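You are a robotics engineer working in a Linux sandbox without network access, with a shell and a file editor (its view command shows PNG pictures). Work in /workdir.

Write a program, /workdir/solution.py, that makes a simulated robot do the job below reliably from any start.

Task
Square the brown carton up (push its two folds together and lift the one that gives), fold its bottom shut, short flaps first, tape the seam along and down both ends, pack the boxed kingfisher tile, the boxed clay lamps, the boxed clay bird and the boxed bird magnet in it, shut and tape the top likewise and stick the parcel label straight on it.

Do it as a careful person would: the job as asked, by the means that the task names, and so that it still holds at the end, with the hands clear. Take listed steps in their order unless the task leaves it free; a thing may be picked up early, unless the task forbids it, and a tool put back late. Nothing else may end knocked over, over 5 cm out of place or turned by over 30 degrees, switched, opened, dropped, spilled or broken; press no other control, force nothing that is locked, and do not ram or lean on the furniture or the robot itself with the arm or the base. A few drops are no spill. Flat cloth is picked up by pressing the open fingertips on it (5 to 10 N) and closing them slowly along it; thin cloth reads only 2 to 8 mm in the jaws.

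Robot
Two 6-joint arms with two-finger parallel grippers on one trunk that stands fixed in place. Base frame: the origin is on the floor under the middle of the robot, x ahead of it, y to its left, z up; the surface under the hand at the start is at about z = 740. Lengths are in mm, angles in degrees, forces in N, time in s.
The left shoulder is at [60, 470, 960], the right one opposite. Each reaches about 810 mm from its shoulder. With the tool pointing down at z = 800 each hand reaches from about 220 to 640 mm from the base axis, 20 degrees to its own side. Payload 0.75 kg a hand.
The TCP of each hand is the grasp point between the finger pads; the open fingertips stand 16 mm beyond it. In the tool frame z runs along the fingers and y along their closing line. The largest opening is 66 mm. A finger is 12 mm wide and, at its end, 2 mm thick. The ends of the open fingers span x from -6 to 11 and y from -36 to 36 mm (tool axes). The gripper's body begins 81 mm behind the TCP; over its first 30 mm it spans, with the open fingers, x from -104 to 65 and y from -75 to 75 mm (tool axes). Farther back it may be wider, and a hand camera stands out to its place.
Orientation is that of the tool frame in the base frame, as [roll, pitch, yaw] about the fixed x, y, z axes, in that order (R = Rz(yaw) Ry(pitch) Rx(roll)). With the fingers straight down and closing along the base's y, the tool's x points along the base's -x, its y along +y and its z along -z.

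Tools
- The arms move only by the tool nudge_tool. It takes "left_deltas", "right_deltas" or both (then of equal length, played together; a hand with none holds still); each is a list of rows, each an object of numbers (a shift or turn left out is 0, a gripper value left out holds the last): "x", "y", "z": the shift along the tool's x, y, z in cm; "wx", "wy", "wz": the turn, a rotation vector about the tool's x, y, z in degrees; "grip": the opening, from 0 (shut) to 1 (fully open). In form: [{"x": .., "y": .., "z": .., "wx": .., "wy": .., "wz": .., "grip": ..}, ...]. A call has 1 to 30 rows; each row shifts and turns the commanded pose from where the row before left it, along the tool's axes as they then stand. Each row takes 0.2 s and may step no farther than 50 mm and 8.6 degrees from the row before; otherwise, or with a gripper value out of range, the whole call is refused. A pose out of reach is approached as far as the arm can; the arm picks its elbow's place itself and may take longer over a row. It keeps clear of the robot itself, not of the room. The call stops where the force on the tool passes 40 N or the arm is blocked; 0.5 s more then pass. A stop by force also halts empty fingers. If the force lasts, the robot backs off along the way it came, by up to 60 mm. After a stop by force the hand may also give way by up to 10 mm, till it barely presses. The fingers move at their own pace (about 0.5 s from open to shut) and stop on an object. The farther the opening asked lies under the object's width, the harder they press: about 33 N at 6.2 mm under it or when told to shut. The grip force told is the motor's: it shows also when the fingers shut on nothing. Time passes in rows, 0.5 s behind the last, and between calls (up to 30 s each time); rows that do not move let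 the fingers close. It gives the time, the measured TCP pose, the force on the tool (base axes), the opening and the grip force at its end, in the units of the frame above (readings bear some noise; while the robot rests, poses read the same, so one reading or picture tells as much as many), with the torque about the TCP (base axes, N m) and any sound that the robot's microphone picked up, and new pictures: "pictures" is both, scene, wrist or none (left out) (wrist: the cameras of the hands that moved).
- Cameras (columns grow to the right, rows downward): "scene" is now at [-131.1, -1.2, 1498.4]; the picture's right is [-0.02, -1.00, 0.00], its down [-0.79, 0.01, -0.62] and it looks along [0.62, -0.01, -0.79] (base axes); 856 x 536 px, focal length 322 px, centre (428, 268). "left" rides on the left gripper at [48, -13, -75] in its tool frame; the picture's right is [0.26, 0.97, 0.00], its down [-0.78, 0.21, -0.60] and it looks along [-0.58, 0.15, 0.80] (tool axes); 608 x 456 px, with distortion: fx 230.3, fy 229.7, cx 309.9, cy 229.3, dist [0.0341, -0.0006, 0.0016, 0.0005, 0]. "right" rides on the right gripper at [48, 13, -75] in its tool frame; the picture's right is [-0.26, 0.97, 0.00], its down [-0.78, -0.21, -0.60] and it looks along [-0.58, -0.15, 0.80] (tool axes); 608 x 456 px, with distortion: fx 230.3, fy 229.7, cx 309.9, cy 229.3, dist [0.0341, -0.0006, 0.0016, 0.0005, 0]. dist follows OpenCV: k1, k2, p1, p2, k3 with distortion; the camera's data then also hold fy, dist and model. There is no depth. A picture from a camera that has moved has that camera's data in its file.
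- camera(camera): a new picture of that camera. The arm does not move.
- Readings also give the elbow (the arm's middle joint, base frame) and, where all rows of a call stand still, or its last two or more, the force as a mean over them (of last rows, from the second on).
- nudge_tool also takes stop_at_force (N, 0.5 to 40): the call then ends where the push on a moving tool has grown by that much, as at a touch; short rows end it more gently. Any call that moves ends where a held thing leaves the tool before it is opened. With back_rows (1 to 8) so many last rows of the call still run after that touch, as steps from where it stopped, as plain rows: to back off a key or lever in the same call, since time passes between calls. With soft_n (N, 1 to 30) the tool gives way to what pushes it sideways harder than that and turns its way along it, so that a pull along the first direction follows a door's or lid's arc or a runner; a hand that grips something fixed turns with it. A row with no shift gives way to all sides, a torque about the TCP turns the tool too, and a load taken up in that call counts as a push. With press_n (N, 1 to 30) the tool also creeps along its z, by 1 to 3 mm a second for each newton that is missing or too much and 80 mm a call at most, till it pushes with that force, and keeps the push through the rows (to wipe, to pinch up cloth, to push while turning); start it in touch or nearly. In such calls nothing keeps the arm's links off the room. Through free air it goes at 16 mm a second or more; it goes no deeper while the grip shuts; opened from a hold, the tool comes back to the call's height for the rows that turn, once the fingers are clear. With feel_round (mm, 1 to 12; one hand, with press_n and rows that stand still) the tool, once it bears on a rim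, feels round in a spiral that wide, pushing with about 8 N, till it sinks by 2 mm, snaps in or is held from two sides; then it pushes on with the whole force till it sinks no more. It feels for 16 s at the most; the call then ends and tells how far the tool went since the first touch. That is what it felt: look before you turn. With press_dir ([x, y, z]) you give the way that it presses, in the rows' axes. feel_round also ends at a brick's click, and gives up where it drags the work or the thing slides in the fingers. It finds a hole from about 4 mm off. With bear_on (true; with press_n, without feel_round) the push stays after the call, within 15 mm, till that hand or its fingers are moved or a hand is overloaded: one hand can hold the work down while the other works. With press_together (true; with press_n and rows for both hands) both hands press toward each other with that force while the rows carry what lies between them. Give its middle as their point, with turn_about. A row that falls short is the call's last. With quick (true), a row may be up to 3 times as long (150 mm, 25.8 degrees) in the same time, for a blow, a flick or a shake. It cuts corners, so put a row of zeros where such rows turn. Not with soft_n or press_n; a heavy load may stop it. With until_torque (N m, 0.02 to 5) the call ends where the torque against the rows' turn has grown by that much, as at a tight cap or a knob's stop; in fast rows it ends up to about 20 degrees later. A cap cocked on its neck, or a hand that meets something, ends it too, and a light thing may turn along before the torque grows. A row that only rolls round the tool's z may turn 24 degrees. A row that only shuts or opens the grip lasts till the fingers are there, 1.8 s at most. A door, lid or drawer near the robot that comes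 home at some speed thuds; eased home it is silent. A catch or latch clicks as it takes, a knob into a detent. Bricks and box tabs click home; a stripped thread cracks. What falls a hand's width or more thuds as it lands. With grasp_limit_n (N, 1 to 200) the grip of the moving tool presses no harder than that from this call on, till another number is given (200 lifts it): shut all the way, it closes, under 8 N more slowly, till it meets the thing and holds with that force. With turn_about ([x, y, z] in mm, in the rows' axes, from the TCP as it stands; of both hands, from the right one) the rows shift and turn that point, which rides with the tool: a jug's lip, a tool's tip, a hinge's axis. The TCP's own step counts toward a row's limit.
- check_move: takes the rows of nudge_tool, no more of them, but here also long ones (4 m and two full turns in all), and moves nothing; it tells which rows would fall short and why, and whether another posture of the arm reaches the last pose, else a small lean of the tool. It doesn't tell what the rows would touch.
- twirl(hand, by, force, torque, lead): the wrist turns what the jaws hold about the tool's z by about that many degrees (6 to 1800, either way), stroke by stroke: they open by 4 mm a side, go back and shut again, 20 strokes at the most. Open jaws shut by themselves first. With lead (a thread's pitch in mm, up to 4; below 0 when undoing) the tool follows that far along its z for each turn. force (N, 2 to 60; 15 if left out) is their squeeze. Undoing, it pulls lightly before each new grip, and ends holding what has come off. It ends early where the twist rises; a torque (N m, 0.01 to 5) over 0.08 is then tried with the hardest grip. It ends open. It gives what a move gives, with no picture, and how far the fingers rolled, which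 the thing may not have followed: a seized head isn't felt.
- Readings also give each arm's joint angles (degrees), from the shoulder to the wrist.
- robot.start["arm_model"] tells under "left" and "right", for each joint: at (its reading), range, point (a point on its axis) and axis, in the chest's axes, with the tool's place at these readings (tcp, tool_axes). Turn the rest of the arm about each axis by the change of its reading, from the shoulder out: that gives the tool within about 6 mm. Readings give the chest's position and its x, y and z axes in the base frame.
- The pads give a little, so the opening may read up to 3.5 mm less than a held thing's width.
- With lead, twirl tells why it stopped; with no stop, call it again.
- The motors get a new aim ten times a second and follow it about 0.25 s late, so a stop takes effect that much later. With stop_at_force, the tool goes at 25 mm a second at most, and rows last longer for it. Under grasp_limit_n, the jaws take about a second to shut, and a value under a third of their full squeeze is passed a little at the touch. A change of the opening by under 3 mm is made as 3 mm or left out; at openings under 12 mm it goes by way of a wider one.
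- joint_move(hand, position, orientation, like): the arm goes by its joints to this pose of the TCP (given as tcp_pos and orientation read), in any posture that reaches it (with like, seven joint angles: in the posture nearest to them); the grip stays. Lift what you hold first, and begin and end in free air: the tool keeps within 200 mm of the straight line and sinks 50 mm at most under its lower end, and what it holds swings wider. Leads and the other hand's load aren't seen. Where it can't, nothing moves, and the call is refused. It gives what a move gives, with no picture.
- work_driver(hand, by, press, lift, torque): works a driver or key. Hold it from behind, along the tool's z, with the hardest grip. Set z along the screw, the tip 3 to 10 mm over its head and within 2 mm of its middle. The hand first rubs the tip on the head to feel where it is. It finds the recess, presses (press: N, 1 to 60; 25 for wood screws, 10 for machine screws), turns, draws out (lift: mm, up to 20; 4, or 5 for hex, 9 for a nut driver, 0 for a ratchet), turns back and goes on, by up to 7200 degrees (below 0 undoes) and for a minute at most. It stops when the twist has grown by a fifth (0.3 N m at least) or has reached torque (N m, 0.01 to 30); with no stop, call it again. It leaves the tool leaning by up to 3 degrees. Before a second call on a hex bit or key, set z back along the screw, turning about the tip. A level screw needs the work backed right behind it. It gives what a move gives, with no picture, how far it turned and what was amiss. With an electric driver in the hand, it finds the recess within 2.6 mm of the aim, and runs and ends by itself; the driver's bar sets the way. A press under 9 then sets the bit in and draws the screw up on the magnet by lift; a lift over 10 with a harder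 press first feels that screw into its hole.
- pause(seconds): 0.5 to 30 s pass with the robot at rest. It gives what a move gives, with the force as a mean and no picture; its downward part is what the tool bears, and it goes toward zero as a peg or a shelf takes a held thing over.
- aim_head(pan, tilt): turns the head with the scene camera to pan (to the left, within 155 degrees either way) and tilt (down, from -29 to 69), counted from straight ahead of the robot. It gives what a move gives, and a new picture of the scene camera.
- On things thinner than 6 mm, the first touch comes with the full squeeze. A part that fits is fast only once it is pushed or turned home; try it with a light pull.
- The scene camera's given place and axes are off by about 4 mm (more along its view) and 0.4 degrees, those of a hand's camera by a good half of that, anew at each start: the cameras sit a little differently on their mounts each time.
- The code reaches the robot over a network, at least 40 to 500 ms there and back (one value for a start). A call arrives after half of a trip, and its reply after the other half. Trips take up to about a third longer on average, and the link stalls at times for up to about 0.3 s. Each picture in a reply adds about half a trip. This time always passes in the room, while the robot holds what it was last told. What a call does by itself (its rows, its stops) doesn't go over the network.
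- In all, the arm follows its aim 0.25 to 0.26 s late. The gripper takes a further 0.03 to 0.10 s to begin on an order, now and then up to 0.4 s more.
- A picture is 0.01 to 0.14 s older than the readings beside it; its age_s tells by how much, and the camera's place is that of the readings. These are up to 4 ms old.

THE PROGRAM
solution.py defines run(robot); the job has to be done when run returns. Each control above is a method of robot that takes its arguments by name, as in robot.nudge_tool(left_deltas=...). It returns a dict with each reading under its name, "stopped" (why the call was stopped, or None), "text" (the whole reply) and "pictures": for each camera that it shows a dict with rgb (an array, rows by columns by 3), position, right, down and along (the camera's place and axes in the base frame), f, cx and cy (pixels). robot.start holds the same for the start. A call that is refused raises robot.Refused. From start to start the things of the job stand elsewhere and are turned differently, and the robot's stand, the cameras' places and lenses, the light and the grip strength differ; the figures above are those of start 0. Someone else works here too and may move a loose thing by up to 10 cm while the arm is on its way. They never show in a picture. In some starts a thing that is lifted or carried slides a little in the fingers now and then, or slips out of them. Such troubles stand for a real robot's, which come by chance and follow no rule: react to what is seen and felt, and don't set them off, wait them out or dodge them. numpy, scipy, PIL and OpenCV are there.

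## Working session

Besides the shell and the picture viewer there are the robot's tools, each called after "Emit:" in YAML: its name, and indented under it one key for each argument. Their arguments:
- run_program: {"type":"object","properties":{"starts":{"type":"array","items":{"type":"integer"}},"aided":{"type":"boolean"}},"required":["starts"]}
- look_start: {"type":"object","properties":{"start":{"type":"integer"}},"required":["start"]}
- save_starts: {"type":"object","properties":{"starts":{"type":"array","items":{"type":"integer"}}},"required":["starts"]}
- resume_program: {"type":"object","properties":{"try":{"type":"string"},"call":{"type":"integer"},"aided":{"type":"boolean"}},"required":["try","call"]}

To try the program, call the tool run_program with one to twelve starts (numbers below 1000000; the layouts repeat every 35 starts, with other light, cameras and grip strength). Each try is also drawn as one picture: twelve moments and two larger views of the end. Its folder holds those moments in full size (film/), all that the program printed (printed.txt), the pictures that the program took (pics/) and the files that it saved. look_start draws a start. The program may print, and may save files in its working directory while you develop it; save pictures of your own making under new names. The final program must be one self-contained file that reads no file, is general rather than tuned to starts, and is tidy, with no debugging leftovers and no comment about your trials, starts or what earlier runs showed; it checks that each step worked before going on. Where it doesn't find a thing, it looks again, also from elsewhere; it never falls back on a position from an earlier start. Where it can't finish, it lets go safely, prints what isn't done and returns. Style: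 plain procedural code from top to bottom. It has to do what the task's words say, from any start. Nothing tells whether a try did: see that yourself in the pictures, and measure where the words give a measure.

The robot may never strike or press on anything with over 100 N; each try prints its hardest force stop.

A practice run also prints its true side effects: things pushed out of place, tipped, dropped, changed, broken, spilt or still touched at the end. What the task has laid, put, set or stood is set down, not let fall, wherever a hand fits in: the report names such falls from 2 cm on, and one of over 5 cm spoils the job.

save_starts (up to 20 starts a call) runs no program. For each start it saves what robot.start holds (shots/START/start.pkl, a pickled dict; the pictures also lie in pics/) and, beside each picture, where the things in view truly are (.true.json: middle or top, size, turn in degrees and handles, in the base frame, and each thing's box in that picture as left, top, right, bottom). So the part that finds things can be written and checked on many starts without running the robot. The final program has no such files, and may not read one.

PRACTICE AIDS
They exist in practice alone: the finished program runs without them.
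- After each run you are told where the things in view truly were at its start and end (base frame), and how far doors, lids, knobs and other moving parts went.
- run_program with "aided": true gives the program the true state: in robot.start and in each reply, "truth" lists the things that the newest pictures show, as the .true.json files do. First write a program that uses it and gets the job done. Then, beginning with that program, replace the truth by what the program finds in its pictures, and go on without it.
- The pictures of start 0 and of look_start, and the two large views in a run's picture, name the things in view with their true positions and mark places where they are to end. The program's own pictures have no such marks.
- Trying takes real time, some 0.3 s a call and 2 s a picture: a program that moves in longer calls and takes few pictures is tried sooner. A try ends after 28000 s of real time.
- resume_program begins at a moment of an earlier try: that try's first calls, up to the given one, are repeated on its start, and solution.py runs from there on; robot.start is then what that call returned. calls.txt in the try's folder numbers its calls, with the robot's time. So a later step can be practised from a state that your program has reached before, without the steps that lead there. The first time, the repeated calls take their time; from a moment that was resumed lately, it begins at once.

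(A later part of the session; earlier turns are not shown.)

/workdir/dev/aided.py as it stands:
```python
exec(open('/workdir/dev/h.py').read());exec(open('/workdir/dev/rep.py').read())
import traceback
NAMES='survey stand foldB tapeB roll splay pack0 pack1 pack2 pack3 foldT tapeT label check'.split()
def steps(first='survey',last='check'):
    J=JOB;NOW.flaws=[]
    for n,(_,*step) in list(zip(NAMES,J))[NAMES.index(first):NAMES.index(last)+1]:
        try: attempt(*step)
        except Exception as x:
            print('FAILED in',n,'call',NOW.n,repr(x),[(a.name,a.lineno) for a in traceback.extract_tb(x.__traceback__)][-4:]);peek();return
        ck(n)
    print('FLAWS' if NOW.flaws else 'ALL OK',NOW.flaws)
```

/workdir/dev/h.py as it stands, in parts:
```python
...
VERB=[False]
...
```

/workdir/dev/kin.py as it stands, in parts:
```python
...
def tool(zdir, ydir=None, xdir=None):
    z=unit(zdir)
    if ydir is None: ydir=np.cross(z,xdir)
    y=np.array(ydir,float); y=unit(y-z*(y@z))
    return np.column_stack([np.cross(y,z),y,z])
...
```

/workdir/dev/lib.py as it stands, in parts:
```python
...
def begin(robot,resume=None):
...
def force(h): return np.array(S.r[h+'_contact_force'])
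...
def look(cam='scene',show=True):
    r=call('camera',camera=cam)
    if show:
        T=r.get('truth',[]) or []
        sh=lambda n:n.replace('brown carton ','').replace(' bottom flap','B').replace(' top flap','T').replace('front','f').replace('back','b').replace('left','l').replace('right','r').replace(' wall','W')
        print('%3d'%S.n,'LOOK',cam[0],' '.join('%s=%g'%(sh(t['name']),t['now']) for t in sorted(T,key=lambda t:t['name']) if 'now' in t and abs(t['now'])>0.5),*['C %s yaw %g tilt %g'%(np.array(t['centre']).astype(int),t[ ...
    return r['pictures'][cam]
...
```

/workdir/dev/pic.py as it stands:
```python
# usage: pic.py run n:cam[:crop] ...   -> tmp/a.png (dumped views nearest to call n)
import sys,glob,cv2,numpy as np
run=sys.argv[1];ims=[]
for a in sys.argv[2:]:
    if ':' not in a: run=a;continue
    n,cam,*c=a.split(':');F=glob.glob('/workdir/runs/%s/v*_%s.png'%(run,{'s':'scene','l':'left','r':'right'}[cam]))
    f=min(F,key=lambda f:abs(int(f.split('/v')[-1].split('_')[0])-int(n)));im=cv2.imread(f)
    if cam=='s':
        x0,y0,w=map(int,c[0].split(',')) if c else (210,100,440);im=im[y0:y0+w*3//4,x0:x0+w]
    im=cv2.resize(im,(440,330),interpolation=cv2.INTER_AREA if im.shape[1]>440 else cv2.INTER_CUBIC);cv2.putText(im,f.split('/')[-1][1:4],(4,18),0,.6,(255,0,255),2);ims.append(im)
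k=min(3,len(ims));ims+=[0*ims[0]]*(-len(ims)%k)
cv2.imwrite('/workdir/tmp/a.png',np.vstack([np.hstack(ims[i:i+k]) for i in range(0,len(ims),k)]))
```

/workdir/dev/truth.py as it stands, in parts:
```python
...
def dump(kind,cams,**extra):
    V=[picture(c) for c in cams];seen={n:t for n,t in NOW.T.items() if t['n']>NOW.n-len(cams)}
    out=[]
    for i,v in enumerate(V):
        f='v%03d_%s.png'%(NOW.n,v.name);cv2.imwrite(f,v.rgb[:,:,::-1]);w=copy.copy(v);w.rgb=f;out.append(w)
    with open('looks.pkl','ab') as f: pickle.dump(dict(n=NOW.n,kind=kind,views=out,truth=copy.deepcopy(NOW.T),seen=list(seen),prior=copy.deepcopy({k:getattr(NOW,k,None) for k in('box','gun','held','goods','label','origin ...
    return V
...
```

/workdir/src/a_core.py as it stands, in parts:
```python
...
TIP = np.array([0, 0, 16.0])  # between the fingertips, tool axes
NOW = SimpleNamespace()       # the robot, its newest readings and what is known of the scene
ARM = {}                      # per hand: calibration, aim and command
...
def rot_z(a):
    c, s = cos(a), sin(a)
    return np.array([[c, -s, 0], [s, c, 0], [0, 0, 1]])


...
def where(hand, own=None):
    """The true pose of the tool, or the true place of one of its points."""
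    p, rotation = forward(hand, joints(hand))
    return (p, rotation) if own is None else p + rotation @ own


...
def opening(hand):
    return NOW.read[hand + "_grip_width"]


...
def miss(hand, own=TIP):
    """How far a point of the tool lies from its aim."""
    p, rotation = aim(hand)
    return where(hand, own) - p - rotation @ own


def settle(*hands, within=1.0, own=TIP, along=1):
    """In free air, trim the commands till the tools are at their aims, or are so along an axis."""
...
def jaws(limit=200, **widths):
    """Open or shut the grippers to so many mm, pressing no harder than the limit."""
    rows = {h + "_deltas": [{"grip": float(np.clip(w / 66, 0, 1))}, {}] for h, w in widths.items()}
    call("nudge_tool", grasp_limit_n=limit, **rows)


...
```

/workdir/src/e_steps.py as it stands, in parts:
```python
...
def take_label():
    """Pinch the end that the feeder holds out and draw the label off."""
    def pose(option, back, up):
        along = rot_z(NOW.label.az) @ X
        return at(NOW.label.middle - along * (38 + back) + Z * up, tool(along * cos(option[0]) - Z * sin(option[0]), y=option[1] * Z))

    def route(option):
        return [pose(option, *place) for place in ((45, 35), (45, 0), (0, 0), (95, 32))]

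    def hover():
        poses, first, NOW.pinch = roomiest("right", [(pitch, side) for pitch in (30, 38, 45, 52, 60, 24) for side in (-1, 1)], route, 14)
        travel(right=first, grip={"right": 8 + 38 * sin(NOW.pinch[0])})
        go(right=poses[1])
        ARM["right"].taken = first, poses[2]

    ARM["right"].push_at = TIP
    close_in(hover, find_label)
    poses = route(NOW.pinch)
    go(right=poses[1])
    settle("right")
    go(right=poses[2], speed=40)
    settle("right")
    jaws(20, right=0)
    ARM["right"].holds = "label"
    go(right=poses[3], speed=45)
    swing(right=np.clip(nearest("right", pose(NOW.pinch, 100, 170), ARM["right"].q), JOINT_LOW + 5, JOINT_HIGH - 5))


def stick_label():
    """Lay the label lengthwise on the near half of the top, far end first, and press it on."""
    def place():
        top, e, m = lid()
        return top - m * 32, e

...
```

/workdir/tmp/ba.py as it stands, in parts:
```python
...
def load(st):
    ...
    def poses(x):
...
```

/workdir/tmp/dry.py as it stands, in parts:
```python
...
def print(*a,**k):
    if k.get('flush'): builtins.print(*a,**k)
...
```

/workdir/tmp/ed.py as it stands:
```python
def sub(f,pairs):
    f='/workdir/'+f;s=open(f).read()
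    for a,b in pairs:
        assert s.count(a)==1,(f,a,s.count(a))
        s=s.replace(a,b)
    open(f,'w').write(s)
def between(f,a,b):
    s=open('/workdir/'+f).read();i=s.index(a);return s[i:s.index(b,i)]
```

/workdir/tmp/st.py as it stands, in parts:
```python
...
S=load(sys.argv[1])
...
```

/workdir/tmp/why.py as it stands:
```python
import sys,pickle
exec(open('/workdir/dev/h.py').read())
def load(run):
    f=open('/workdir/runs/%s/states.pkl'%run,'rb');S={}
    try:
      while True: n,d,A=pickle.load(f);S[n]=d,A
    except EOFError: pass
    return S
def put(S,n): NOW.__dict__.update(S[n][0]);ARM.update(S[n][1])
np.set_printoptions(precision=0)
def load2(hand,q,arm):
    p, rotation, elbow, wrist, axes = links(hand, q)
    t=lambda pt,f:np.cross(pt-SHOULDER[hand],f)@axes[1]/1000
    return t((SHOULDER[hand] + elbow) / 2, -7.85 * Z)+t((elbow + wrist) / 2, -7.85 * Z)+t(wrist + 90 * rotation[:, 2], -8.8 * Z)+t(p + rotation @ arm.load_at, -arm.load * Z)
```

```bash
cd /workdir && python tmp/build.py solution.py && python tmp/lint.py solution.py; awk '$1>=150 && $1<=235' runs/092_start1012/log.txt | cut -c1-170; grep -n "label" runs/092_start1012/log.txt | cut -c1-170; sed -n 296,312p src/e_steps.py; python dev/pic.py 092_start1012 180:s:290,110,340 186:s:290,110,340 194:s:290,110,340 204:s:290,110,340 215:s:290,110,340 370:s:290,110,340
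```

```text
2315 lines
unused globals {'pack'}
longest 165 prints ['print("The", hand, "hand could not be cleared:", reason)', 'print("Stopped:", reason)', 'print("Not done:", ", ".join(NOW.flaws + undone))'] False
154 find_carton upright sh90 w 0.46 (0.28) at [386 -30] -39 moved [2 0] 2 carton err [ 7.4 -1.6] 1.5 tilt 90
163 find_carton upright sh90 w 0.47 (0.31) at [343  17] -91 moved [-12  -2] -1 carton err [-9.3 -1.8] 0.3 tilt 90
163 clasp push 4.5 drift 2.5
167 find_carton upright sh90 w 0.43 (0.28) at [360  16] -91 moved [17 -2] 0 carton err [ 7.7 -3.3] 0.3 tilt 90
171 tape [0. 0. 0.]
175 tape [0. 0. 0.]
179 find_carton upright sh90 w 0.55 (0.36) at [357  15] -92 moved [2 0] -0 carton err [ 5.2 -4.3] -0.6 tilt 90
179    flaps [90.  90.  49.5 13.5] bT=10 fT=49 lB=90 lT=89 lW=88 rB=90 rT=87
184 find_carton upright sh90 w 0.48 (0.29) at [357  12] -93 moved [ 0 -2] -1 carton err [ 5.2 -6.8] -1.8 tilt 90
189 MISHAP a move was stopped: stopped in row 15 (right hand): the force on the tool passed its limit at 40 N (the readings are from after the stop); the commanded pose i
198 find_carton_anew upright sh90 w 0.58 (0.38) at [362  18] -88 moved [5 6] 5 carton err [ 4.6 -4.1] 0.2 tilt 90
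198    flaps [90.  90.  48.  10.5] bT=12 fT=49 lB=90 lT=89 lW=88 rB=90 rT=87
202 find_carton upright sh90 w 0.49 (0.30) at [366  17] -90 moved [ 4 -1] -2 carton err [ 8.1 -5.1] -2.0 tilt 90
215 find_carton upright sh90 w 0.63 (0.43) at [363  18] -87 moved [-3  1] 3 carton err [ 3.1 -5.1] 0.7 tilt 90
215    flaps [90.  90.  48.  43.5] bT=47 fT=49 lB=90 lT=89 lW=89 rT=88
219 find_carton upright sh90 w 0.55 (0.38) at [365  18] -88 moved [2 0] -1 carton err [ 5.1 -5.1] 0.2 tilt 90
228 find_carton upright sh90 w 0.58 (0.37) at [389 -29] -40 moved [ 4 -4] -0 carton err [ 8.9 -4.1] 0.5 tilt 90
228 clasp push 5.0 drift 5.3
232 find_carton upright sh90 w 0.53 (0.33) at [389 -28] -41 moved [0 0] -0 carton err [ 8.9 -3.6] 0.3 tilt 90
2: 29 find_all   w 0.60 (0.39) at [ 492 -399] 3 moved [38 -8] 3  label err [ 6.5 -2.8] -0.9 tilt 0
70:375 find_label   w 0.57 (0.34) at [ 496 -399] 3 moved [4 0] -0  label err [ 9.  -2.2] -1.3 tilt 0
72:394 held label w 0.73 twist -0.0 aside -4.8 err (array([2.1, 1.9, 5.8]), 0.0, 44) box az -91.1
73:413 == CK label t 1481.7
74:419 label on top w 0.71 [  9.1 -27.9   0. ] 0.9281341893050694
        arc = [(a, np.interp(a, [0, 16, 60], [67, 66, 48])) for a in np.r_[np.linspace(0, 94, 7), 70, 50, 30]]
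        places = [(lead[0][0], 105)] + lead + [(5 * cos(a) - r * sin(a), r * cos(a) + 5 * sin(a)) for a, r in arc] + [(0, 105)]
        return [at(top - e * 20 - side * 3 + out * (WIDE + x) + Z * (z - 1.75), leaning(rot_z(option[0]) @ side, option[1])) for x, z in places]

    routes = begin_both([(0, 43), (10, 43), (-10, 43), (0, 50), (20, 45), (-20, 45)], route, 15)
    both(routes, 1, speed=120)
    if max(NOW.box.flaps[2:]) > 30:
        for hand in HANDS[::1 if NOW.box.flaps[2] > NOW.box.flaps[3] else -1]:
            go(**{hand: routes[hand][2:-4]}, speed=60)
            go(**{hand: routes[hand][-5]}, push={hand: -Z * 8})
    else:
        both(routes, 2, -4, speed=60)
    call("pause", seconds=seconds)
    both(routes, -4, push={hand: 0 * Z for hand in HANDS}, speed=60, rest=0)
    both(routes, -3, 99, speed=80)
    NOW.box.flaps[2:], NOW.box.shear = 48, 90
    find_long_flaps()
```

View /workdir/tmp/a.png

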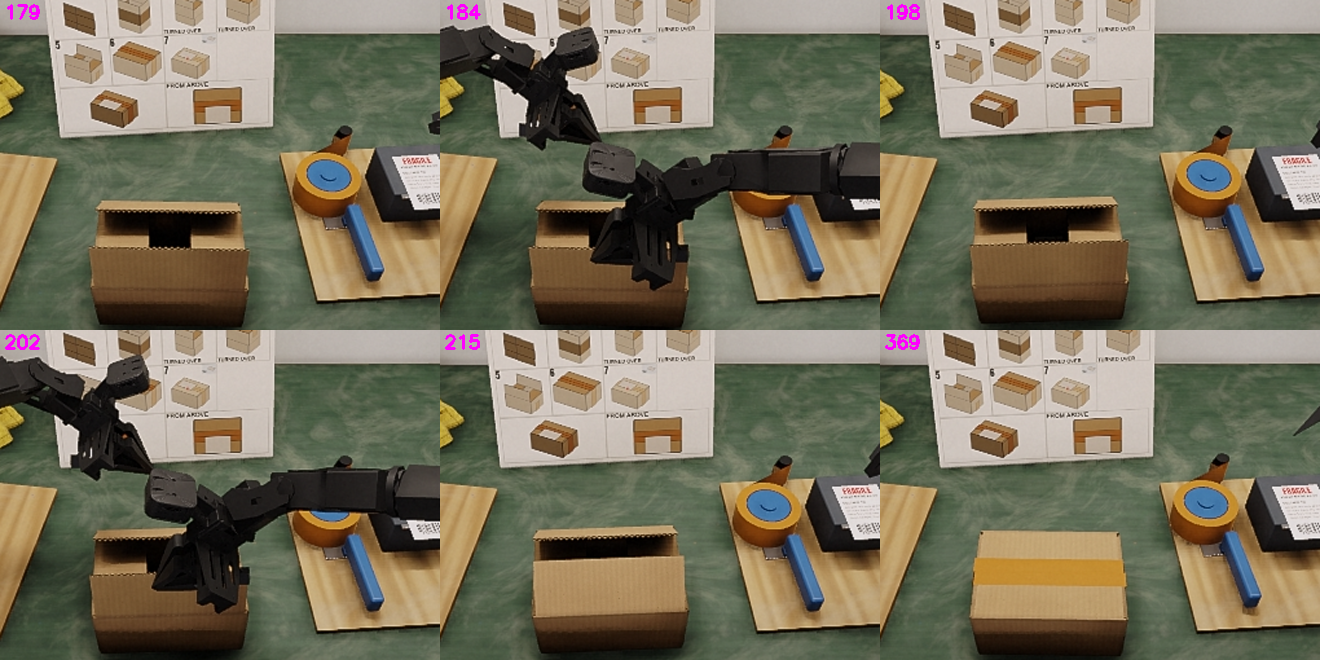

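```bash
cd /workdir && cat tmp/st.py | head -20; python - <<'E'
exec(open('/workdir/dev/h.py').read())
f=open('/workdir/runs/092_start1012/states.pkl','rb');S={}
try:
    while True:
        d=pickle.load(f);S[d[0]]=d
except EOFError: pass
for n in list(range(184,192))+list(range(202,211))+list(range(372,392)):
    if n not in S: continue
    NOW.__dict__.update(S[n][1]);ARM.update(S[n][2])
    hs=HANDS if n<300 else ['right']
    print(n,'%.1f'%NOW.read['time'],' | '.join('%s tip %s miss %s F %s g %.1f'%(h[0],where(h,TIP),miss(h,TIP),force(h),opening(h)) for h in hs),getattr(NOW,'pinch','') if n>300 else '')
print(NOW.label)
E
ls runs/092_start1012/film; python dev/pic.py 092_start1012 375:s:440,130,260 375:r 390:s:440,130,260 390:r 390:l 419:s:440,130,260
```

```text
exec(open('/workdir/tmp/why.py').read())
S=load(sys.argv[1])
for n in range(int(sys.argv[2]),int(sys.argv[3])+1):
    if n not in S: continue
    put(S,n);T=NOW.T;t=T['brown carton']
    print(n,'L',where('left',np.zeros(3)),'F',force('left'),'g%.1f'%opening('left'),'| R',where('right',EDGE),force('right'),'C',np.array(t['centre']).astype(int),t['yaw'],t['tilt'],'W',T['brown carton left wall']['now'],'lB',T['brown carton left bottom flap']['now'])
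184 1120.5 l tip [459.5  27.2 945.5] miss [ 0.4 -2.4 -2.3] F [-4.9  4.4  0.1] g 0.0 | r tip [255.6  39.1 947.8] miss [-0.2 -1.2  0. ] F [-2.  -3.9  0.1] g 0.0 
185 1123.9 l tip [459.4  22.7 945.7] miss [-0.5 -1.9 -2.1] F [-5.3  2.7 -1.1] g 0.0 | r tip [256.   38.6 946.8] miss [-1.  -1.8 -1. ] F [ 2.5  4.5 -1.2] g 0.0 
186 1125.2 l tip [458.5  22.9 909.1] miss [-1.5 -1.6 -0.6] F [ 0.6 -0.5  1.8] g 0.0 | r tip [255.5  39.4 910.2] miss [-1.4 -1.   0.4] F [0.9 1.2 2. ] g 0.0 
187 1129.0 l tip [391.8  26.6 855.4] miss [ 5.  -1.5 11. ] F [ 0.9  4.4 11.2] g 0.0 | r tip [255.7  38.6 908.7] miss [-1.3 -1.8 -1. ] F [0.2 0.4 1.8] g 0.0 
188 1130.2 l tip [391.9  26.6 855.1] miss [ 5.1 -1.5 10.8] F [ 0.6  5.9 20.5] g 0.0 | r tip [255.6  38.4 908.4] miss [-1.4 -2.  -1.4] F [0.2 0.4 1.6] g 0.0 
189 1133.6 l tip [399.3  29.8 855.6] miss [ 0.  0. -0.] F [-0.5  2.6  6.2] g 0.0 | r tip [306.3  54.4 893. ] miss [ 0.  0. -0.] F [-2.4  0.   0.3] g 0.0 
190 1134.8 l tip [400.1  29.4 859.5] miss [ 0.8 -0.4  3.9] F [-1.7  1.6  1.4] g 0.0 | r tip [307.   55.6 897.6] miss [0.7 1.2 4.6] F [ 0.3  1.8 -1.7] g 0.0 
191 1137.2 l tip [400.7  57.3 973.8] miss [ 1.5 -0.4  9.5] F [-0.2 -0.2 -2.3] g 0.0 | r tip [307.   55.5 898.6] miss [0.7 1.1 5.6] F [ 0.4  1.3 -1.7] g 0.0 
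202 1149.4 l tip [460.9  38.8 948. ] miss [-3.  -0.3  0.3] F [-3.3  4.2 -0.3] g 0.0 | r tip [259.6  37.3 947.1] miss [-0.7  0.1 -0.7] F [-2.1 -4.2 -0.2] g 0.0 
203 1152.5 l tip [466.1  34.5 948.1] miss [-2.   0.2  0.4] F [-5.9  3.9 -1.2] g 0.0 | r tip [264.   39.8 946.2] miss [-0.7 -0.4 -1.5] F [-2.  -5.6  0. ] g 0.0 
204 1153.8 l tip [467.2  35.  908.9] miss [-0.9  0.7 -0.8] F [ 0.8 -0.7  1.6] g 0.0 | r tip [263.5  41.1 908.4] miss [-1.2  0.9 -1.4] F [0.9 1.1 1.5] g 0.0 
205 1157.6 l tip [401.4  35.4 855.4] miss [ 6.5  1.2 11.1] F [1.8 4.1 9.9] g 0.0 | r tip [263.2  40.4 907. ] miss [-1.5  0.2 -2.8] F [0.3 0.6 1.6] g 0.0 
206 1158.8 l tip [401.6  35.4 855.2] miss [ 6.7  1.1 10.8] F [ 0.9  5.3 18.8] g 0.0 | r tip [263.2  40.1 906.5] miss [-1.5 -0.  -3.2] F [0.2 0.3 1.9] g 0.0 
207 1162.5 l tip [402.9  35.9 855.3] miss [ 8.   1.6 10.9] F [ 2.5  5.4 18. ] g 0.0 | r tip [332.1  46.3 855.2] miss [-5.7  6.1 10.8] F [-6.6 -4.9 10.3] g 0.0 
208 1163.7 l tip [403.   35.9 855.2] miss [ 8.1  1.6 10.8] F [ 2.1  4.9 17.1] g 0.0 | r tip [332.2  46.4 855. ] miss [-5.6  6.2 10.6] F [-5.9 -3.6 17.5] g 0.0 
209 1174.3 l tip [403.   35.8 855.2] miss [ 8.1  1.5 10.8] F [ 2.2  4.6 17.3] g 0.0 | r tip [332.3  46.4 855. ] miss [-5.6  6.2 10.6] F [-6.  -3.1 17.9] g 0.0 
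210 1175.2 l tip [403.5  35.1 866.4] miss [3.8 0.9 2.6] F [ 0.7  1.1 -0.6] g 0.0 | r tip [331.5  42.6 867.7] miss [-1.6  2.4  3.9] F [ 1.3  4.3 -0.6] g 0.0 
372 1424.1 r tip [ 409.6 -402.9  861.7] miss [-0.   1.4 -0.3] F [ 1.2 -0.4  2.6] g 31.0 (38, -1)
373 1425.5 r tip [ 410.4 -403.1  826.7] miss [ 0.8  1.2 -0.3] F [1.4 0.4 2.3] g 31.0 (38, -1)
374 1425.5 r tip [ 410.4 -403.1  826.7] miss [ 0.8  1.2 -0.3] F [1.  0.8 2.3] g 31.0 (38, -1)
375 1425.5 r tip [ 410.4 -403.1  826.7] miss [ 0.8  1.2 -0.3] F [1.  0.8 2.3] g 31.0 (38, -1)
376 1427.5 r tip [ 411.7 -404.6  825.3] miss [-1.4 -1.5 -1.7] F [-2.8 -1.3  1.1] g 31.0 (38, -1)
377 1428.5 r tip [ 412.9 -402.8  827.6] miss [-0.2  0.3  0.6] F [-0.8 -0.1 -4.6] g 31.0 (38, -1)
378 1430.7 r tip [ 456.2 -400.6  825.7] miss [-1.9  0.5 -1.3] F [-3.6 -0.6  1.4] g 31.0 (38, -1)
379 1431.7 r tip [ 458.  -402.2  826.1] miss [-0.1 -1.1 -0.9] F [-2.8 -1.1  3.2] g 31.0 (38, -1)
380 1432.6 r tip [ 459.5 -400.6  828.9] miss [1.4 0.4 1.9] F [ 1.3  1.6 -3.1] g 31.0 (38, -1)
381 1433.6 r tip [ 459.3 -400.7  827.1] miss [1.2 0.3 0.1] F [-0.1 -1.   0.3] g 31.0 (38, -1)
382 1434.8 r tip [ 459.4 -399.7  828.6] miss [1.3 1.3 1.6] F [-5.4 -0.9  7.6] g 7.7 (38, -1)
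383 1438.2 r tip [ 364.6 -404.6  859.3] miss [1.5 0.9 0.3] F [ 3.5  1.5 -3.5] g 0.2 (38, -1)
384 1439.9 r tip [ 375.1 -327.5  957.8] miss [-2.1 -0.4 -2.3] F [ 0.  -0.1 -3.5] g 0.2 (38, -1)
385 1441.2 r tip [ 323.2 -361.9  887.7] miss [-0.3  0.2  0.5] F [ 0.1 -1.5 -2.2] g 0.0 (38, -1)
386 1443.0 r tip [ 356.9 -404.7  994.7] miss [-1.2  1.  -2.3] F [ 0.6 -1.  -3.1] g 0.2 (38, -1)
387 1445.4 r tip [ 437.  -270.2 1021.5] miss [-0.5 -0.2 -2.8] F [-3.1 -2.1 -1. ] g 0.2 (38, -1)
388 1446.6 r tip [ 405.5 -188.  1059.6] miss [ 0.8 -0.7 -3.5] F [-3.5 -2.  -0.5] g 0.2 (38, -1)
389 1449.2 r tip [325.4  -0.6 955.9] miss [ 1.2 -1.1 -2.8] F [-3.2 -3.2  0.1] g 0.2 (38, -1)
390 1449.2 r tip [325.4  -0.6 955.9] miss [ 1.2 -1.1 -2.8] F [-3.1 -3.4 -0.4] g 0.2 (38, -1)
391 1449.2 r tip [325.4  -0.6 955.9] miss [ 1.2 -1.1 -2.8] F [-3.1 -3.4 -0.4] g 0.2 (38, -1)
namespace(middle=array([ 496. , -399.2,  827. ]), az=np.float64(2.6839159348810995))
00_0s.png
01_190s.png
02_715s.png
03_892s.png
04_1072s.png
05_1144s.png
06_1210s.png
07_1274s.png
08_1385s.png
09_1410s.png
10_1449s.png
11_1490s.png
```

View /workdir/tmp/a.png

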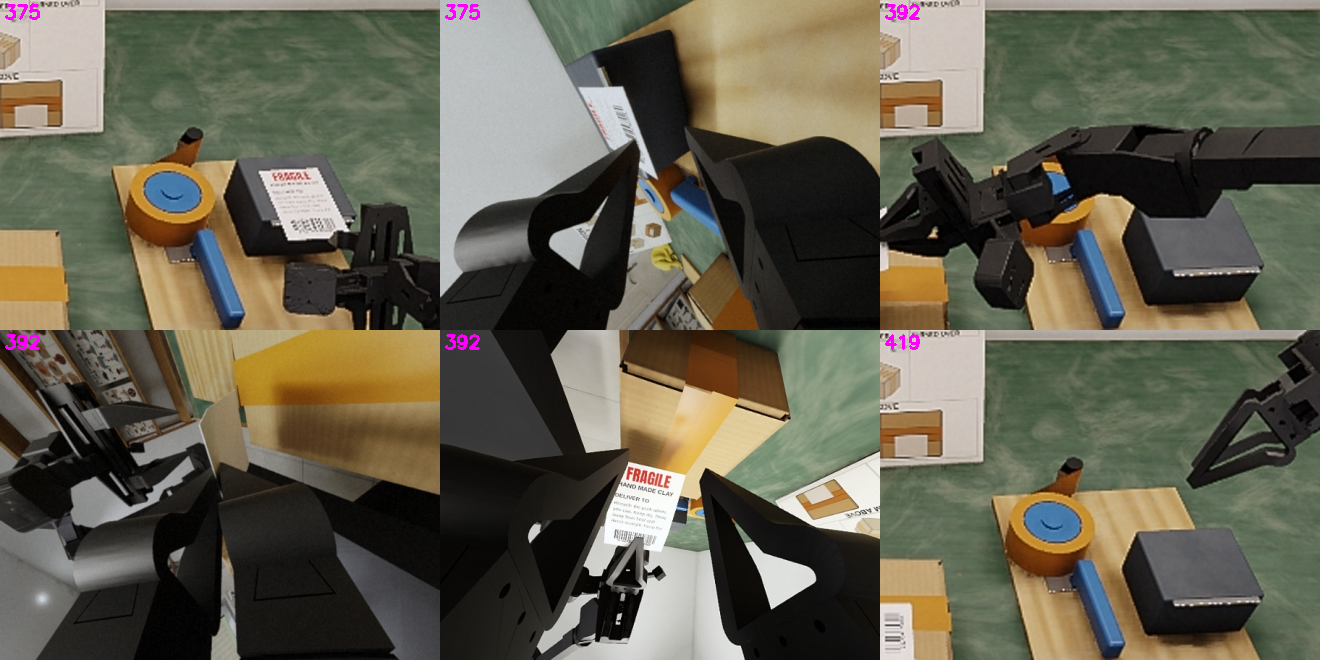

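```bash
cd /workdir && python - <<'E'
exec(open('/workdir/dev/h.py').read())
import glob
for r in sorted(glob.glob('/workdir/runs/0[789]*/states.pkl')):
    f=open(r,'rb');S={}
    try:
        while True:
            d=pickle.load(f);S[d[0]]=d
    except Exception: pass
    N=sorted(S);k=[i for i,n in enumerate(N) if getattr(S[n][2]['right'],'holds',None)=='label']
    if not k: continue
    n=N[k[0]-1];NOW.__dict__.update(S[n][1]);ARM.update(S[n][2])
    T=NOW.T.get('parcel label');F=NOW.T.get('label feeder');E=S[N[-1]][1]['T'].get('label feeder')
    if not T: continue
    al=rot_z(NOW.label.az)@X
    print(r.split('/')[3],n,'pinch',NOW.pinch,'g %.1f'%opening('right'),'F',force('right'),'tip along est %.1f'%((where('right',TIP)-NOW.label.middle)@al),'feeder moved',E and F and (np.array(E['centre'])-F['centre']).round(), 'est-true %.1f'%((NOW.label.middle-T['centre'])@al))
E
sed -n '/^def jaws/,/^def /p' src/a_core.py
```

```text
073_start48 580 pinch (38, -1) g 0.0 F [ 0.6 -0.3  6. ] tip along est -34.4 feeder moved [-1.  0.  0.] est-true 8.9
074_start82 621 pinch (45, -1) g 8.3 F [-4.9 -0.5  6.9] tip along est -36.1 feeder moved [0. 0. 0.] est-true -3.1
074_start91 580 pinch (45, -1) g 10.4 F [-6.3 -0.2  5.2] tip along est -38.2 feeder moved [0. 0. 0.] est-true -2.4
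077_start70 997 pinch (45, -1) g 8.7 F [-8.2 -0.4  7.6] tip along est -37.1 feeder moved [0. 0. 0.] est-true -1.4
077_start72 623 pinch (38, -1) g 1.1 F [-5.5 -3.2  8.1] tip along est -33.9 feeder moved [0. 0. 0.] est-true 7.3
077_start80 684 pinch (45, -1) g 7.8 F [-5.8 -3.5  6.2] tip along est -37.6 feeder moved [0. 0. 0.] est-true -6.6
077_start89 642 pinch (60, -1) g 12.0 F [-8.6  0.8  7.3] tip along est -37.2 feeder moved [1. 0. 0.] est-true -4.6
077_start96 623 pinch (38, -1) g 6.7 F [-6.3 -3.3  7.8] tip along est -36.4 feeder moved [0. 0. 0.] est-true 2.0
081_start110 602 pinch (45, -1) g 9.8 F [-8.9 -0.1  7.2] tip along est -36.8 feeder moved [0. 0. 0.] est-true -4.6
081_start117 691 pinch (45, -1) g 5.2 F [-6.3 -0.6  6.8] tip along est -35.5 feeder moved [0. 0. 0.] est-true -1.8
081_start75 586 pinch (45, -1) g 6.0 F [-12.   -0.5  12.4] tip along est -37.0 feeder moved [-1.  0.  0.] est-true -2.2
081_start87 629 pinch (52, -1) g 12.9 F [-7.5 -0.5  7. ] tip along est -37.7 feeder moved [-1.  0.  0.] est-true -3.1
081_start94 1159 pinch (52, -1) g 2.2 F [-1.9  0.1  7.5] tip along est -34.2 feeder moved [-1.  0.  0.] est-true -2.2
085_start102 611 pinch (45, -1) g 0.3 F [-4.5 -1.   0.8] tip along est -32.4 feeder moved [0. 0. 0.] est-true -1.9
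085_start103 625 pinch (45, -1) g 9.4 F [-7.5 -0.7  4.6] tip along est -39.0 feeder moved [0. 0. 0.] est-true -2.3
085_start107 727 pinch (30, -1) g 0.1 F [-0.3 -0.8  7.8] tip along est -36.1 feeder moved [0. 0. 0.] est-true 10.1
085_start115 1002 pinch (38, -1) g 1.6 F [-5.8 -2.6  8.3] tip along est -34.4 feeder moved [-3.  0.  0.] est-true -0.6
085_start121 631 pinch (45, -1) g 12.7 F [-8.6 -0.4  4.9] tip along est -39.5 feeder moved [0. 0. 0.] est-true -7.8
085_start126 681 pinch (45, -1) g 0.0 F [ 3.3 -0.4  0.8] tip along est -32.7 feeder moved [0. 0. 0.] est-true -3.2
086_start100 618 pinch (30, -1) g 4.2 F [-5.9 -2.6  5.5] tip along est -37.1 feeder moved [-3.  0.  0.] est-true 4.0
086_start128 601 pinch (38, -1) g 0.2 F [-7.6 -1.4  9.5] tip along est -32.5 feeder moved [-2.  0.  0.] est-true 5.3
086_start131 594 pinch (30, -1) g 5.5 F [-7.4 -3.   8.1] tip along est -37.0 feeder moved [0. 0. 0.] est-true 2.0
086_start140 643 pinch (45, -1) g 0.2 F [-4.7 -1.2  3.7] tip along est -31.1 feeder moved [0. 0. 0.] est-true -6.7
086_start144 622 pinch (45, -1) g 0.8 F [-3.7  0.4  5.5] tip along est -33.7 feeder moved [0. 0. 0.] est-true -9.0
086_start153 640 pinch (30, -1) g 1.9 F [-8.7 -1.4  9.1] tip along est -36.0 feeder moved [0. 0. 0.] est-true 7.2
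086_start94 948 pinch (45, -1) g 0.4 F [-4.2 -3.4  7.2] tip along est -32.0 feeder moved [0. 0. 0.] est-true -3.0
087_start115 693 pinch (38, -1) g 1.0 F [0.8 0.4 2.7] tip along est -36.1 feeder moved [-1.  0.  0.] est-true -0.6
087_start145 591 pinch (45, -1) g 0.3 F [-8.5 -0.6  9.8] tip along est -30.9 feeder moved [-1.  0.  0.] est-true -4.8
087_start152 611 pinch (38, -1) g 0.0 F [-4.6 -0.5  2.2] tip along est -32.4 feeder moved [0. 0. 0.] est-true -6.7
087_start164 691 pinch (45, -1) g 1.6 F [-4.9 -1.8  7.4] tip along est -31.7 feeder moved [0. 0. 0.] est-true 1.5
087_start166 627 pinch (30, -1) g 0.1 F [-1.1  0.6  2.3] tip along est -35.5 feeder moved [0. 0. 0.] est-true -1.4
087_start170 609 pinch (30, -1) g 1.6 F [-6.8 -3.7  8.4] tip along est -35.8 feeder moved [-1.  0.  0.] est-true 0.9
087_start94 903 pinch (45, -1) g 0.4 F [-5.3 -3.2  6.7] tip along est -32.0 feeder moved [0. 0. 0.] est-true -2.0
092_start1012 382 pinch (38, -1) g 7.7 F [-5.4 -0.9  7.6] tip along est -36.6 feeder moved [-77.  -7.   0.] est-true 8.9
def jaws(limit=200, **widths):
    """Open or shut the grippers to so many mm, pressing no harder than the limit."""
    rows = {h + "_deltas": [{"grip": float(np.clip(w / 66, 0, 1))}, {}] for h, w in widths.items()}
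    call("nudge_tool", grasp_limit_n=limit, **rows)


def anchor(hand, q):
```

```bash
cd /workdir && cp solution.py tmp/solution_091.py; head -2 runs/092_start1012/calls.txt; grep -n " 1425.5 s\| 1433.6 s\| 1434.8 s" runs/092_start1012/calls.txt
cat > solution.py <<'E'
exec(open('/workdir/dev/aided.py').read())
def run(robot):
    begin(robot,('092_start1012',375))
    def pose(option, back, up):
        along = rot_z(NOW.label.az) @ X
        return at(NOW.label.middle - along * (38 + back) + Z * up, tool(along * cos(option[0]) - Z * sin(option[0]), y=option[1] * Z))
    def show(tag):
        V=look('scene','right');dump(tag,V);T=NOW.T
        print(NOW.n,tag,'tip',where('right',TIP),'F',force('right'),'g %.1f'%opening('right'),'label',np.array(T['parcel label']['centre']),T['parcel label']['tilt'],'feeder',np.array(T['label feeder']['centre']),T['label feeder']['tilt'])
    P=NOW.pinch
    go(right=pose(P,45,0));settle('right');go(right=pose(P,0,0),speed=40);settle('right');show('open')
    jaws(20,right=0);show('shut')
    for s in (.08,.16,.3,.5,.75,1):
        go(right=pose(P,95*s,32*s),speed=45);show('pull')
E
```

```text
1 1.1 s aim_head
2 1.9 s joint_move
860:860 1425.5 s nudge_tool
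861:861 1425.5 s camera
868:868 1433.6 s nudge_tool
869:869 1434.8 s nudge_tool
```

```bash
cd /workdir && sed -i "s/('092_start1012',375)/('092_start1012',381)/; s/go(right=pose(P,45,0));settle('right');go(right=pose(P,0,0),speed=40);settle('right');show('open')/show('open')/" solution.py && tail -5 solution.py
```

```text
    P=NOW.pinch
    show('open')
    jaws(20,right=0);show('shut')
    for s in (.08,.16,.3,.5,.75,1):
        go(right=pose(P,95*s,32*s),speed=45);show('pull')
```

Emit:
resume_program:
  try: "092_start1012"
  call: 868
  aided: true

```text
start 1012: the program ran to its end; ended at 1445 s after 23 calls; force stops 1, the hardest at 40 N; side effects: sh label is still touched; picture: runs/093_start1012/film.png
truly, at the start (base frame, mm): brown carton middle [454.0, 88.0, 742.0], turned -97.0 degrees; boxed kingfisher tile middle [595.0, 258.0, 765.0], turned -110.0 degrees; brown carton inside top [410.0, 94.0, 818.0], turned -97.0 degrees; boxed clay lamps middle [595.0, 420.0, 767.0], turned -29.0 degrees; boxed clay bird middle [480.0, 435.0, 770.0], turned -140.0 degrees; boxed bird magnet middle [345.0, 452.0, 763.0], turned -25.0 degrees; parcel label middle [486.0, -397.0, 827.0], turned -86.0 degrees; brown carton back bottom flap middle [348.0, -50.0, 751.0], turned to 0.0 degrees (shut 90.0, open 0.0); brown carton back wall middle [436.0, -60.0, 751.0], turned to 178.0 degrees (shut 90.0, open 0.0); brown carton front bottom flap middle [366.0, 99.0, 742.0], turned to 0.0 degrees (shut 90.0, open 0.0); brown carton left bottom flap middle [373.0, 129.0, 748.0], turned to 0.0 degrees (shut 90.0, open 0.0); order ware board middle [476.0, 389.0, 746.0], turned -98.0 degrees; brown carton back top flap middle [524.0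, -71.0, 751.0], turned to 0.0 degrees (shut 90.0, open 0.0); brown carton left wall middle [458.0, 118.0, 748.0], turned to 2.0 degrees (shut 90.0, open 0.0); brown carton front top flap middle [542.0, 78.0, 742.0], turned to 0.0 degrees (shut 90.0, open 0.0); brown carton left top flap middle [542.0, 108.0, 748.0], turned to 0.0 degrees (shut 90.0, open 0.0)
truly, at the end (base frame, mm): brown carton middle [430.0, 18.0, 792.0], turned -91.0 degrees; boxed clay lamps middle [351.0, -49.0, 762.0], turned 176.0 degrees; parcel label middle [391.0, -402.0, 850.0], turned -87.0 degrees; label feeder middle [499.0, -396.0, 789.0], turned -86.0 degrees; packing ware board middle [477.0, -331.0, 746.0], turned -86.0 degrees; blue tape gun middle [501.0, -258.0, 781.0], turned 6.0 degrees; brown carton right wall middle [351.0, -88.0, 792.0], turned to 88.9 degrees (shut 90.0, open 0.0); brown carton left top flap middle [356.0, 87.0, 840.0], turned to 89.2 degrees (shut 90.0, open 0.0); brown carton left wall middle [356.0, 126.0, 792.0], turned to 88.9 degrees (shut 90.0, open 0.0); brown carton right top flap middle [351.0, -50.0, 840.0], turned to 89.1 degrees (shut 90.0, open 0.0); brown carton right bottom flap middle [351.0, -50.0, 745.0], turned to 89.7 degrees (shut 90.0, open 0.0); order ware board middle [476.0, 389.0, 746.0], turned -98.0 degrees; brown carton back top flap middle [314.0, 18.0, 851.0], turned to 78.1 degrees (shut 90.0, open 0.0); brown carton front top flap middle [393.0, 19.0, 851.0], turned to 78.4 degrees (shut 90.0, open 0.0); brown carton back wall middle [277.0, 19.0, 792.0], turned to 91.1 degrees (shut 90.0, open 0.0)
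truly, parts that move: brown carton back bottom flap turns from 90 (shut) to 0 (open) degrees: 0 at the start, 0 to 0 on the way, 0 at the end; brown carton back wall turns from 90 (shut) to 0 (open) degrees: 178 at the start, 91.1 to 178 on the way, 91.1 at the end; brown carton front bottom flap turns from 90 (shut) to 0 (open) degrees: 0 at the start, 0 to 0 on the way, 0 at the end; brown carton left bottom flap turns from 90 (shut) to 0 (open) degrees: 0 at the start, 0 to 89.8 on the way, 89.7 at the end; brown carton back top flap turns from 90 (shut) to 0 (open) degrees: 0 at the start, 0 to 90.4 on the way, 78.1 at the end; brown carton left wall turns from 90 (shut) to 0 (open) degrees: 2 at the start, 2 to 88.9 on the way, 88.9 at the end; brown carton front top flap turns from 90 (shut) to 0 (open) degrees: 0 at the start, 0 to 90.5 on the way, 78.4 at the end; brown carton left top flap turns from 90 (shut) to 0 (open) degrees: 0 at the start, 0 to 94.6 on the way, 89.2 at the end
383 open tip [ 459.3 -400.7  827.1] F [-0.1 -1.   0.3] g 31.0 label [ 487. -397.  827.] 0 feeder [ 512. -395.  789.] 0
386 shut tip [ 459.7 -400.6  828.8] F [-4.9 -1.8  9.2] g 7.7 label [ 487. -397.  833.] 0 feeder [ 513. -395.  789.] 0
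389 pull tip [ 453.9 -401.2  829.1] F [ 12.4   1.2 -11.5] g 7.7 label [ 482. -397.  833.] 0 feeder [ 507. -396.  789.] 0
392 pull tip [ 445.5 -401.2  836.7] F [ 3.5  0.5 -2.8] g 0.2 label [ 475. -397.  839.] 1 feeder [ 499. -396.  789.] 0
395 pull tip [ 433.  -400.8  840.3] F [ 6.2  0.  -4.3] g 0.2 label [ 462. -398.  841.] 6 feeder [ 499. -396.  789.] 0
398 pull tip [ 413.  -401.8  845.2] F [ 4.6  1.  -3.9] g 0.2 label [ 442. -399.  843.] 13 feeder [ 499. -396.  789.] 0
401 pull tip [ 387.1 -403.7  852.9] F [ 3.9 -0.1 -1.8] g 0.2 label [ 415. -401.  847.] 19 feeder [ 499. -396.  789.] 0
404 pull tip [ 364.  -404.5  859.8] F [ 3.9  1.1 -4.1] g 0.2 label [ 391. -402.  850.] 23 feeder [ 499. -396.  789.] 0
```

```bash
cd /workdir && python - <<'E'
import cv2,numpy as np
R='runs/093_start1012/'
rows=[]
for cam,k,(x,y,w) in (('scene',0,(590,215,110)),('right',1,(190,90,260))):
    rows.append(np.hstack([cv2.resize((255*(cv2.imread(R+'v%d_%d_%s.png'%(n,k,cam))[y:y+w,x:x+w]/255.)**0.6).astype('u1'),(330,330),interpolation=cv2.INTER_CUBIC) for n in (383,386,389,392)]))
cv2.imwrite('tmp/a.png',np.vstack(rows))
E
```

```text
(no output)
```

View /workdir/tmp/a.png

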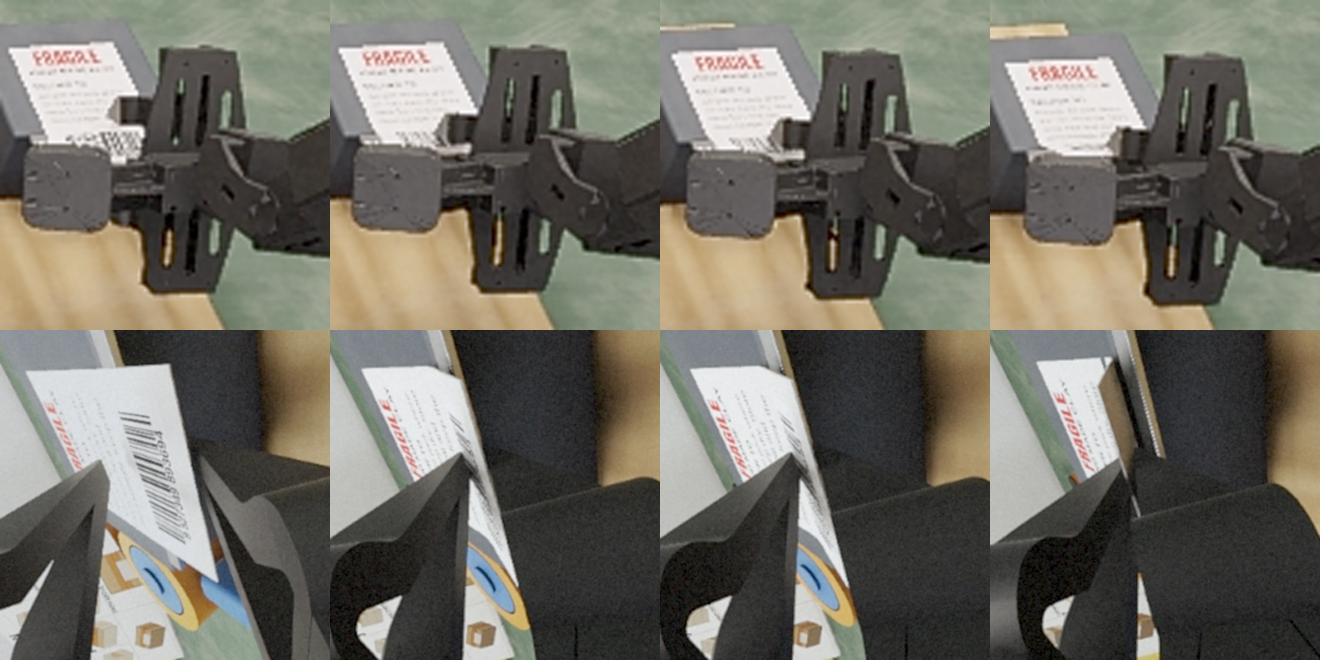

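```bash
cd /workdir && cat > tmp/e093.py <<'E'
from ed import *
sub('src/e_steps.py',[
('''    ARM["right"].holds = "label"
    go(right=poses[3], speed=45)
''','''    ARM["right"].holds = "label"
    for back in (8, 18, 28):
        go(right=pose(NOW.pinch, back, back / 3), speed=45)
        if opening("right") < 2.5:
            break
        jaws(right=opening("right") + 6)  # they have caught the feeder's lip too
        go(right=pose(NOW.pinch, back + 4, back / 3), speed=45)
        jaws(20, right=0)
    go(right=poses[3], speed=45)
''')])
E
(cd tmp && python e093.py) && cat > solution.py <<'E'
exec(open('/workdir/dev/aided.py').read())
def run(robot):
    begin(robot,('092_start1012',381));VERB[0]=True
    def pose(option, back, up):
        along = rot_z(NOW.label.az) @ X
        return at(NOW.label.middle - along * (38 + back) + Z * up, tool(along * cos(option[0]) - Z * sin(option[0]), y=option[1] * Z))
    def show(tag):
        V=look('scene','right');dump(tag,V);T=NOW.T
        print(NOW.n,tag,'tip',where('right',TIP),'F',force('right'),'g %.1f'%opening('right'),'label',np.array(T['parcel label']['centre']),T['parcel label']['yaw'],T['parcel label']['tilt'],'feeder',np.array(T['label feeder']['centre']),T['label feeder']['tilt'])
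    jaws(20,right=0)
    for back in (8, 18, 28):
        go(right=pose(NOW.pinch, back, back / 3), speed=45)
        if opening("right") < 2.5:
            break
        jaws(right=opening("right") + 6)
        go(right=pose(NOW.pinch, back + 4, back / 3), speed=45)
        jaws(20, right=0);show('again')
    go(right=pose(NOW.pinch,95,32),speed=45);show('pull')
E
```

```text
(no output)
```

Emit:
resume_program:
  try: "092_start1012"
  call: 868
  aided: true

```text
start 1012: the program ran to its end; ended at 1444 s after 11 calls; force stops 0; side effects: sh label is still touched; picture: runs/094_start1012/film.png
truly, at the start (base frame, mm): brown carton middle [454.0, 88.0, 742.0], turned -97.0 degrees; boxed kingfisher tile middle [595.0, 258.0, 765.0], turned -110.0 degrees; brown carton inside top [410.0, 94.0, 818.0], turned -97.0 degrees; boxed clay lamps middle [595.0, 420.0, 767.0], turned -29.0 degrees; boxed clay bird middle [480.0, 435.0, 770.0], turned -140.0 degrees; boxed bird magnet middle [345.0, 452.0, 763.0], turned -25.0 degrees; parcel label middle [486.0, -397.0, 827.0], turned -86.0 degrees; brown carton back bottom flap middle [348.0, -50.0, 751.0], turned to 0.0 degrees (shut 90.0, open 0.0); brown carton back wall middle [436.0, -60.0, 751.0], turned to 178.0 degrees (shut 90.0, open 0.0); brown carton front bottom flap middle [366.0, 99.0, 742.0], turned to 0.0 degrees (shut 90.0, open 0.0); brown carton left bottom flap middle [373.0, 129.0, 748.0], turned to 0.0 degrees (shut 90.0, open 0.0); order ware board middle [476.0, 389.0, 746.0], turned -98.0 degrees; brown carton back top flap middle [524.0, -71.0, 751.0], turned to 0.0 degrees (shut 90.0, open 0.0); brown carton left wall middle [458.0, 118.0, 748.0],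 turned to 2.0 degrees (shut 90.0, open 0.0); brown carton front top flap middle [542.0, 78.0, 742.0], turned to 0.0 degrees (shut 90.0, open 0.0); brown carton left top flap middle [542.0, 108.0, 748.0], turned to 0.0 degrees (shut 90.0, open 0.0)
truly, at the end (base frame, mm): brown carton middle [430.0, 18.0, 792.0], turned -91.0 degrees; boxed clay lamps middle [351.0, -49.0, 762.0], turned 176.0 degrees; parcel label middle [397.0, -403.0, 849.0], turned -88.0 degrees; label feeder middle [505.0, -396.0, 789.0], turned -86.0 degrees; packing ware board middle [477.0, -331.0, 746.0], turned -86.0 degrees; blue tape gun middle [500.0, -258.0, 781.0], turned 6.0 degrees; brown carton right wall middle [351.0, -88.0, 792.0], turned to 88.9 degrees (shut 90.0, open 0.0); brown carton left top flap middle [356.0, 87.0, 840.0], turned to 89.2 degrees (shut 90.0, open 0.0); brown carton left wall middle [356.0, 126.0, 792.0], turned to 88.9 degrees (shut 90.0, open 0.0); brown carton right top flap middle [351.0, -50.0, 840.0], turned to 89.1 degrees (shut 90.0, open 0.0); order ware board middle [476.0, 389.0, 746.0], turned -98.0 degrees; brown carton back top flap middle [314.0, 18.0, 851.0], turned to 78.1 degrees (shut 90.0, open 0.0); brown carton front top flap middle [393.0, 19.0, 851.0], turned to 78.4 degrees (shut 90.0, open 0.0); brown carton back wall middle [277.0, 19.0, 792.0], turned to 91.1 degrees (shut 90.0, open 0.0)
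truly, parts that move: brown carton back bottom flap turns from 90 (shut) to 0 (open) degrees: 0 at the start, 0 to 0 on the way, 0 at the end; brown carton back wall turns from 90 (shut) to 0 (open) degrees: 178 at the start, 91.1 to 178 on the way, 91.1 at the end; brown carton front bottom flap turns from 90 (shut) to 0 (open) degrees: 0 at the start, 0 to 0 on the way, 0 at the end; brown carton left bottom flap turns from 90 (shut) to 0 (open) degrees: 0 at the start, 0 to 0 on the way, 0 at the end; brown carton back top flap turns from 90 (shut) to 0 (open) degrees: 0 at the start, 0 to 78.1 on the way, 78.1 at the end; brown carton left wall turns from 90 (shut) to 0 (open) degrees: 2 at the start, 2 to 88.9 on the way, 88.9 at the end; brown carton front top flap turns from 90 (shut) to 0 (open) degrees: 0 at the start, 0 to 78.4 on the way, 78.4 at the end; brown carton left top flap turns from 90 (shut) to 0 (open) degrees: 0 at the start, 0 to 89.2 on the way, 89.2 at the end
383 r tip [ 452.9 -401.   829.3] miss [ 2.8  0.5 -0.4] F [ 11.8   1.6 -11. ] g 7.7
385 r tip [ 448.  -401.1  832. ] miss [2.  0.5 2.3] F [ 3.4  0.4 -3.2] g 13.6
388 again tip [ 450.7 -400.4  838.6] F [ 3.  -0.2  0. ] g 0.2 label [ 483. -397.  838.] -87.0 0 feeder [ 505. -396.  789.] 0
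389 r tip [ 443.4 -400.4  839. ] miss [3.3 1.4 6. ] F [ 5.5  0.7 -2.3] g 0.2
390 r tip [ 365.3 -405.5  859.1] miss [2.2 0.  0.1] F [ 3.8  1.2 -3.5] g 0.2
392 pull tip [ 365.3 -405.5  859.1] F [ 3.1  2.1 -4.7] g 0.2 label [ 397. -403.  849.] -88.0 21 feeder [ 505. -396.  789.] 0
```

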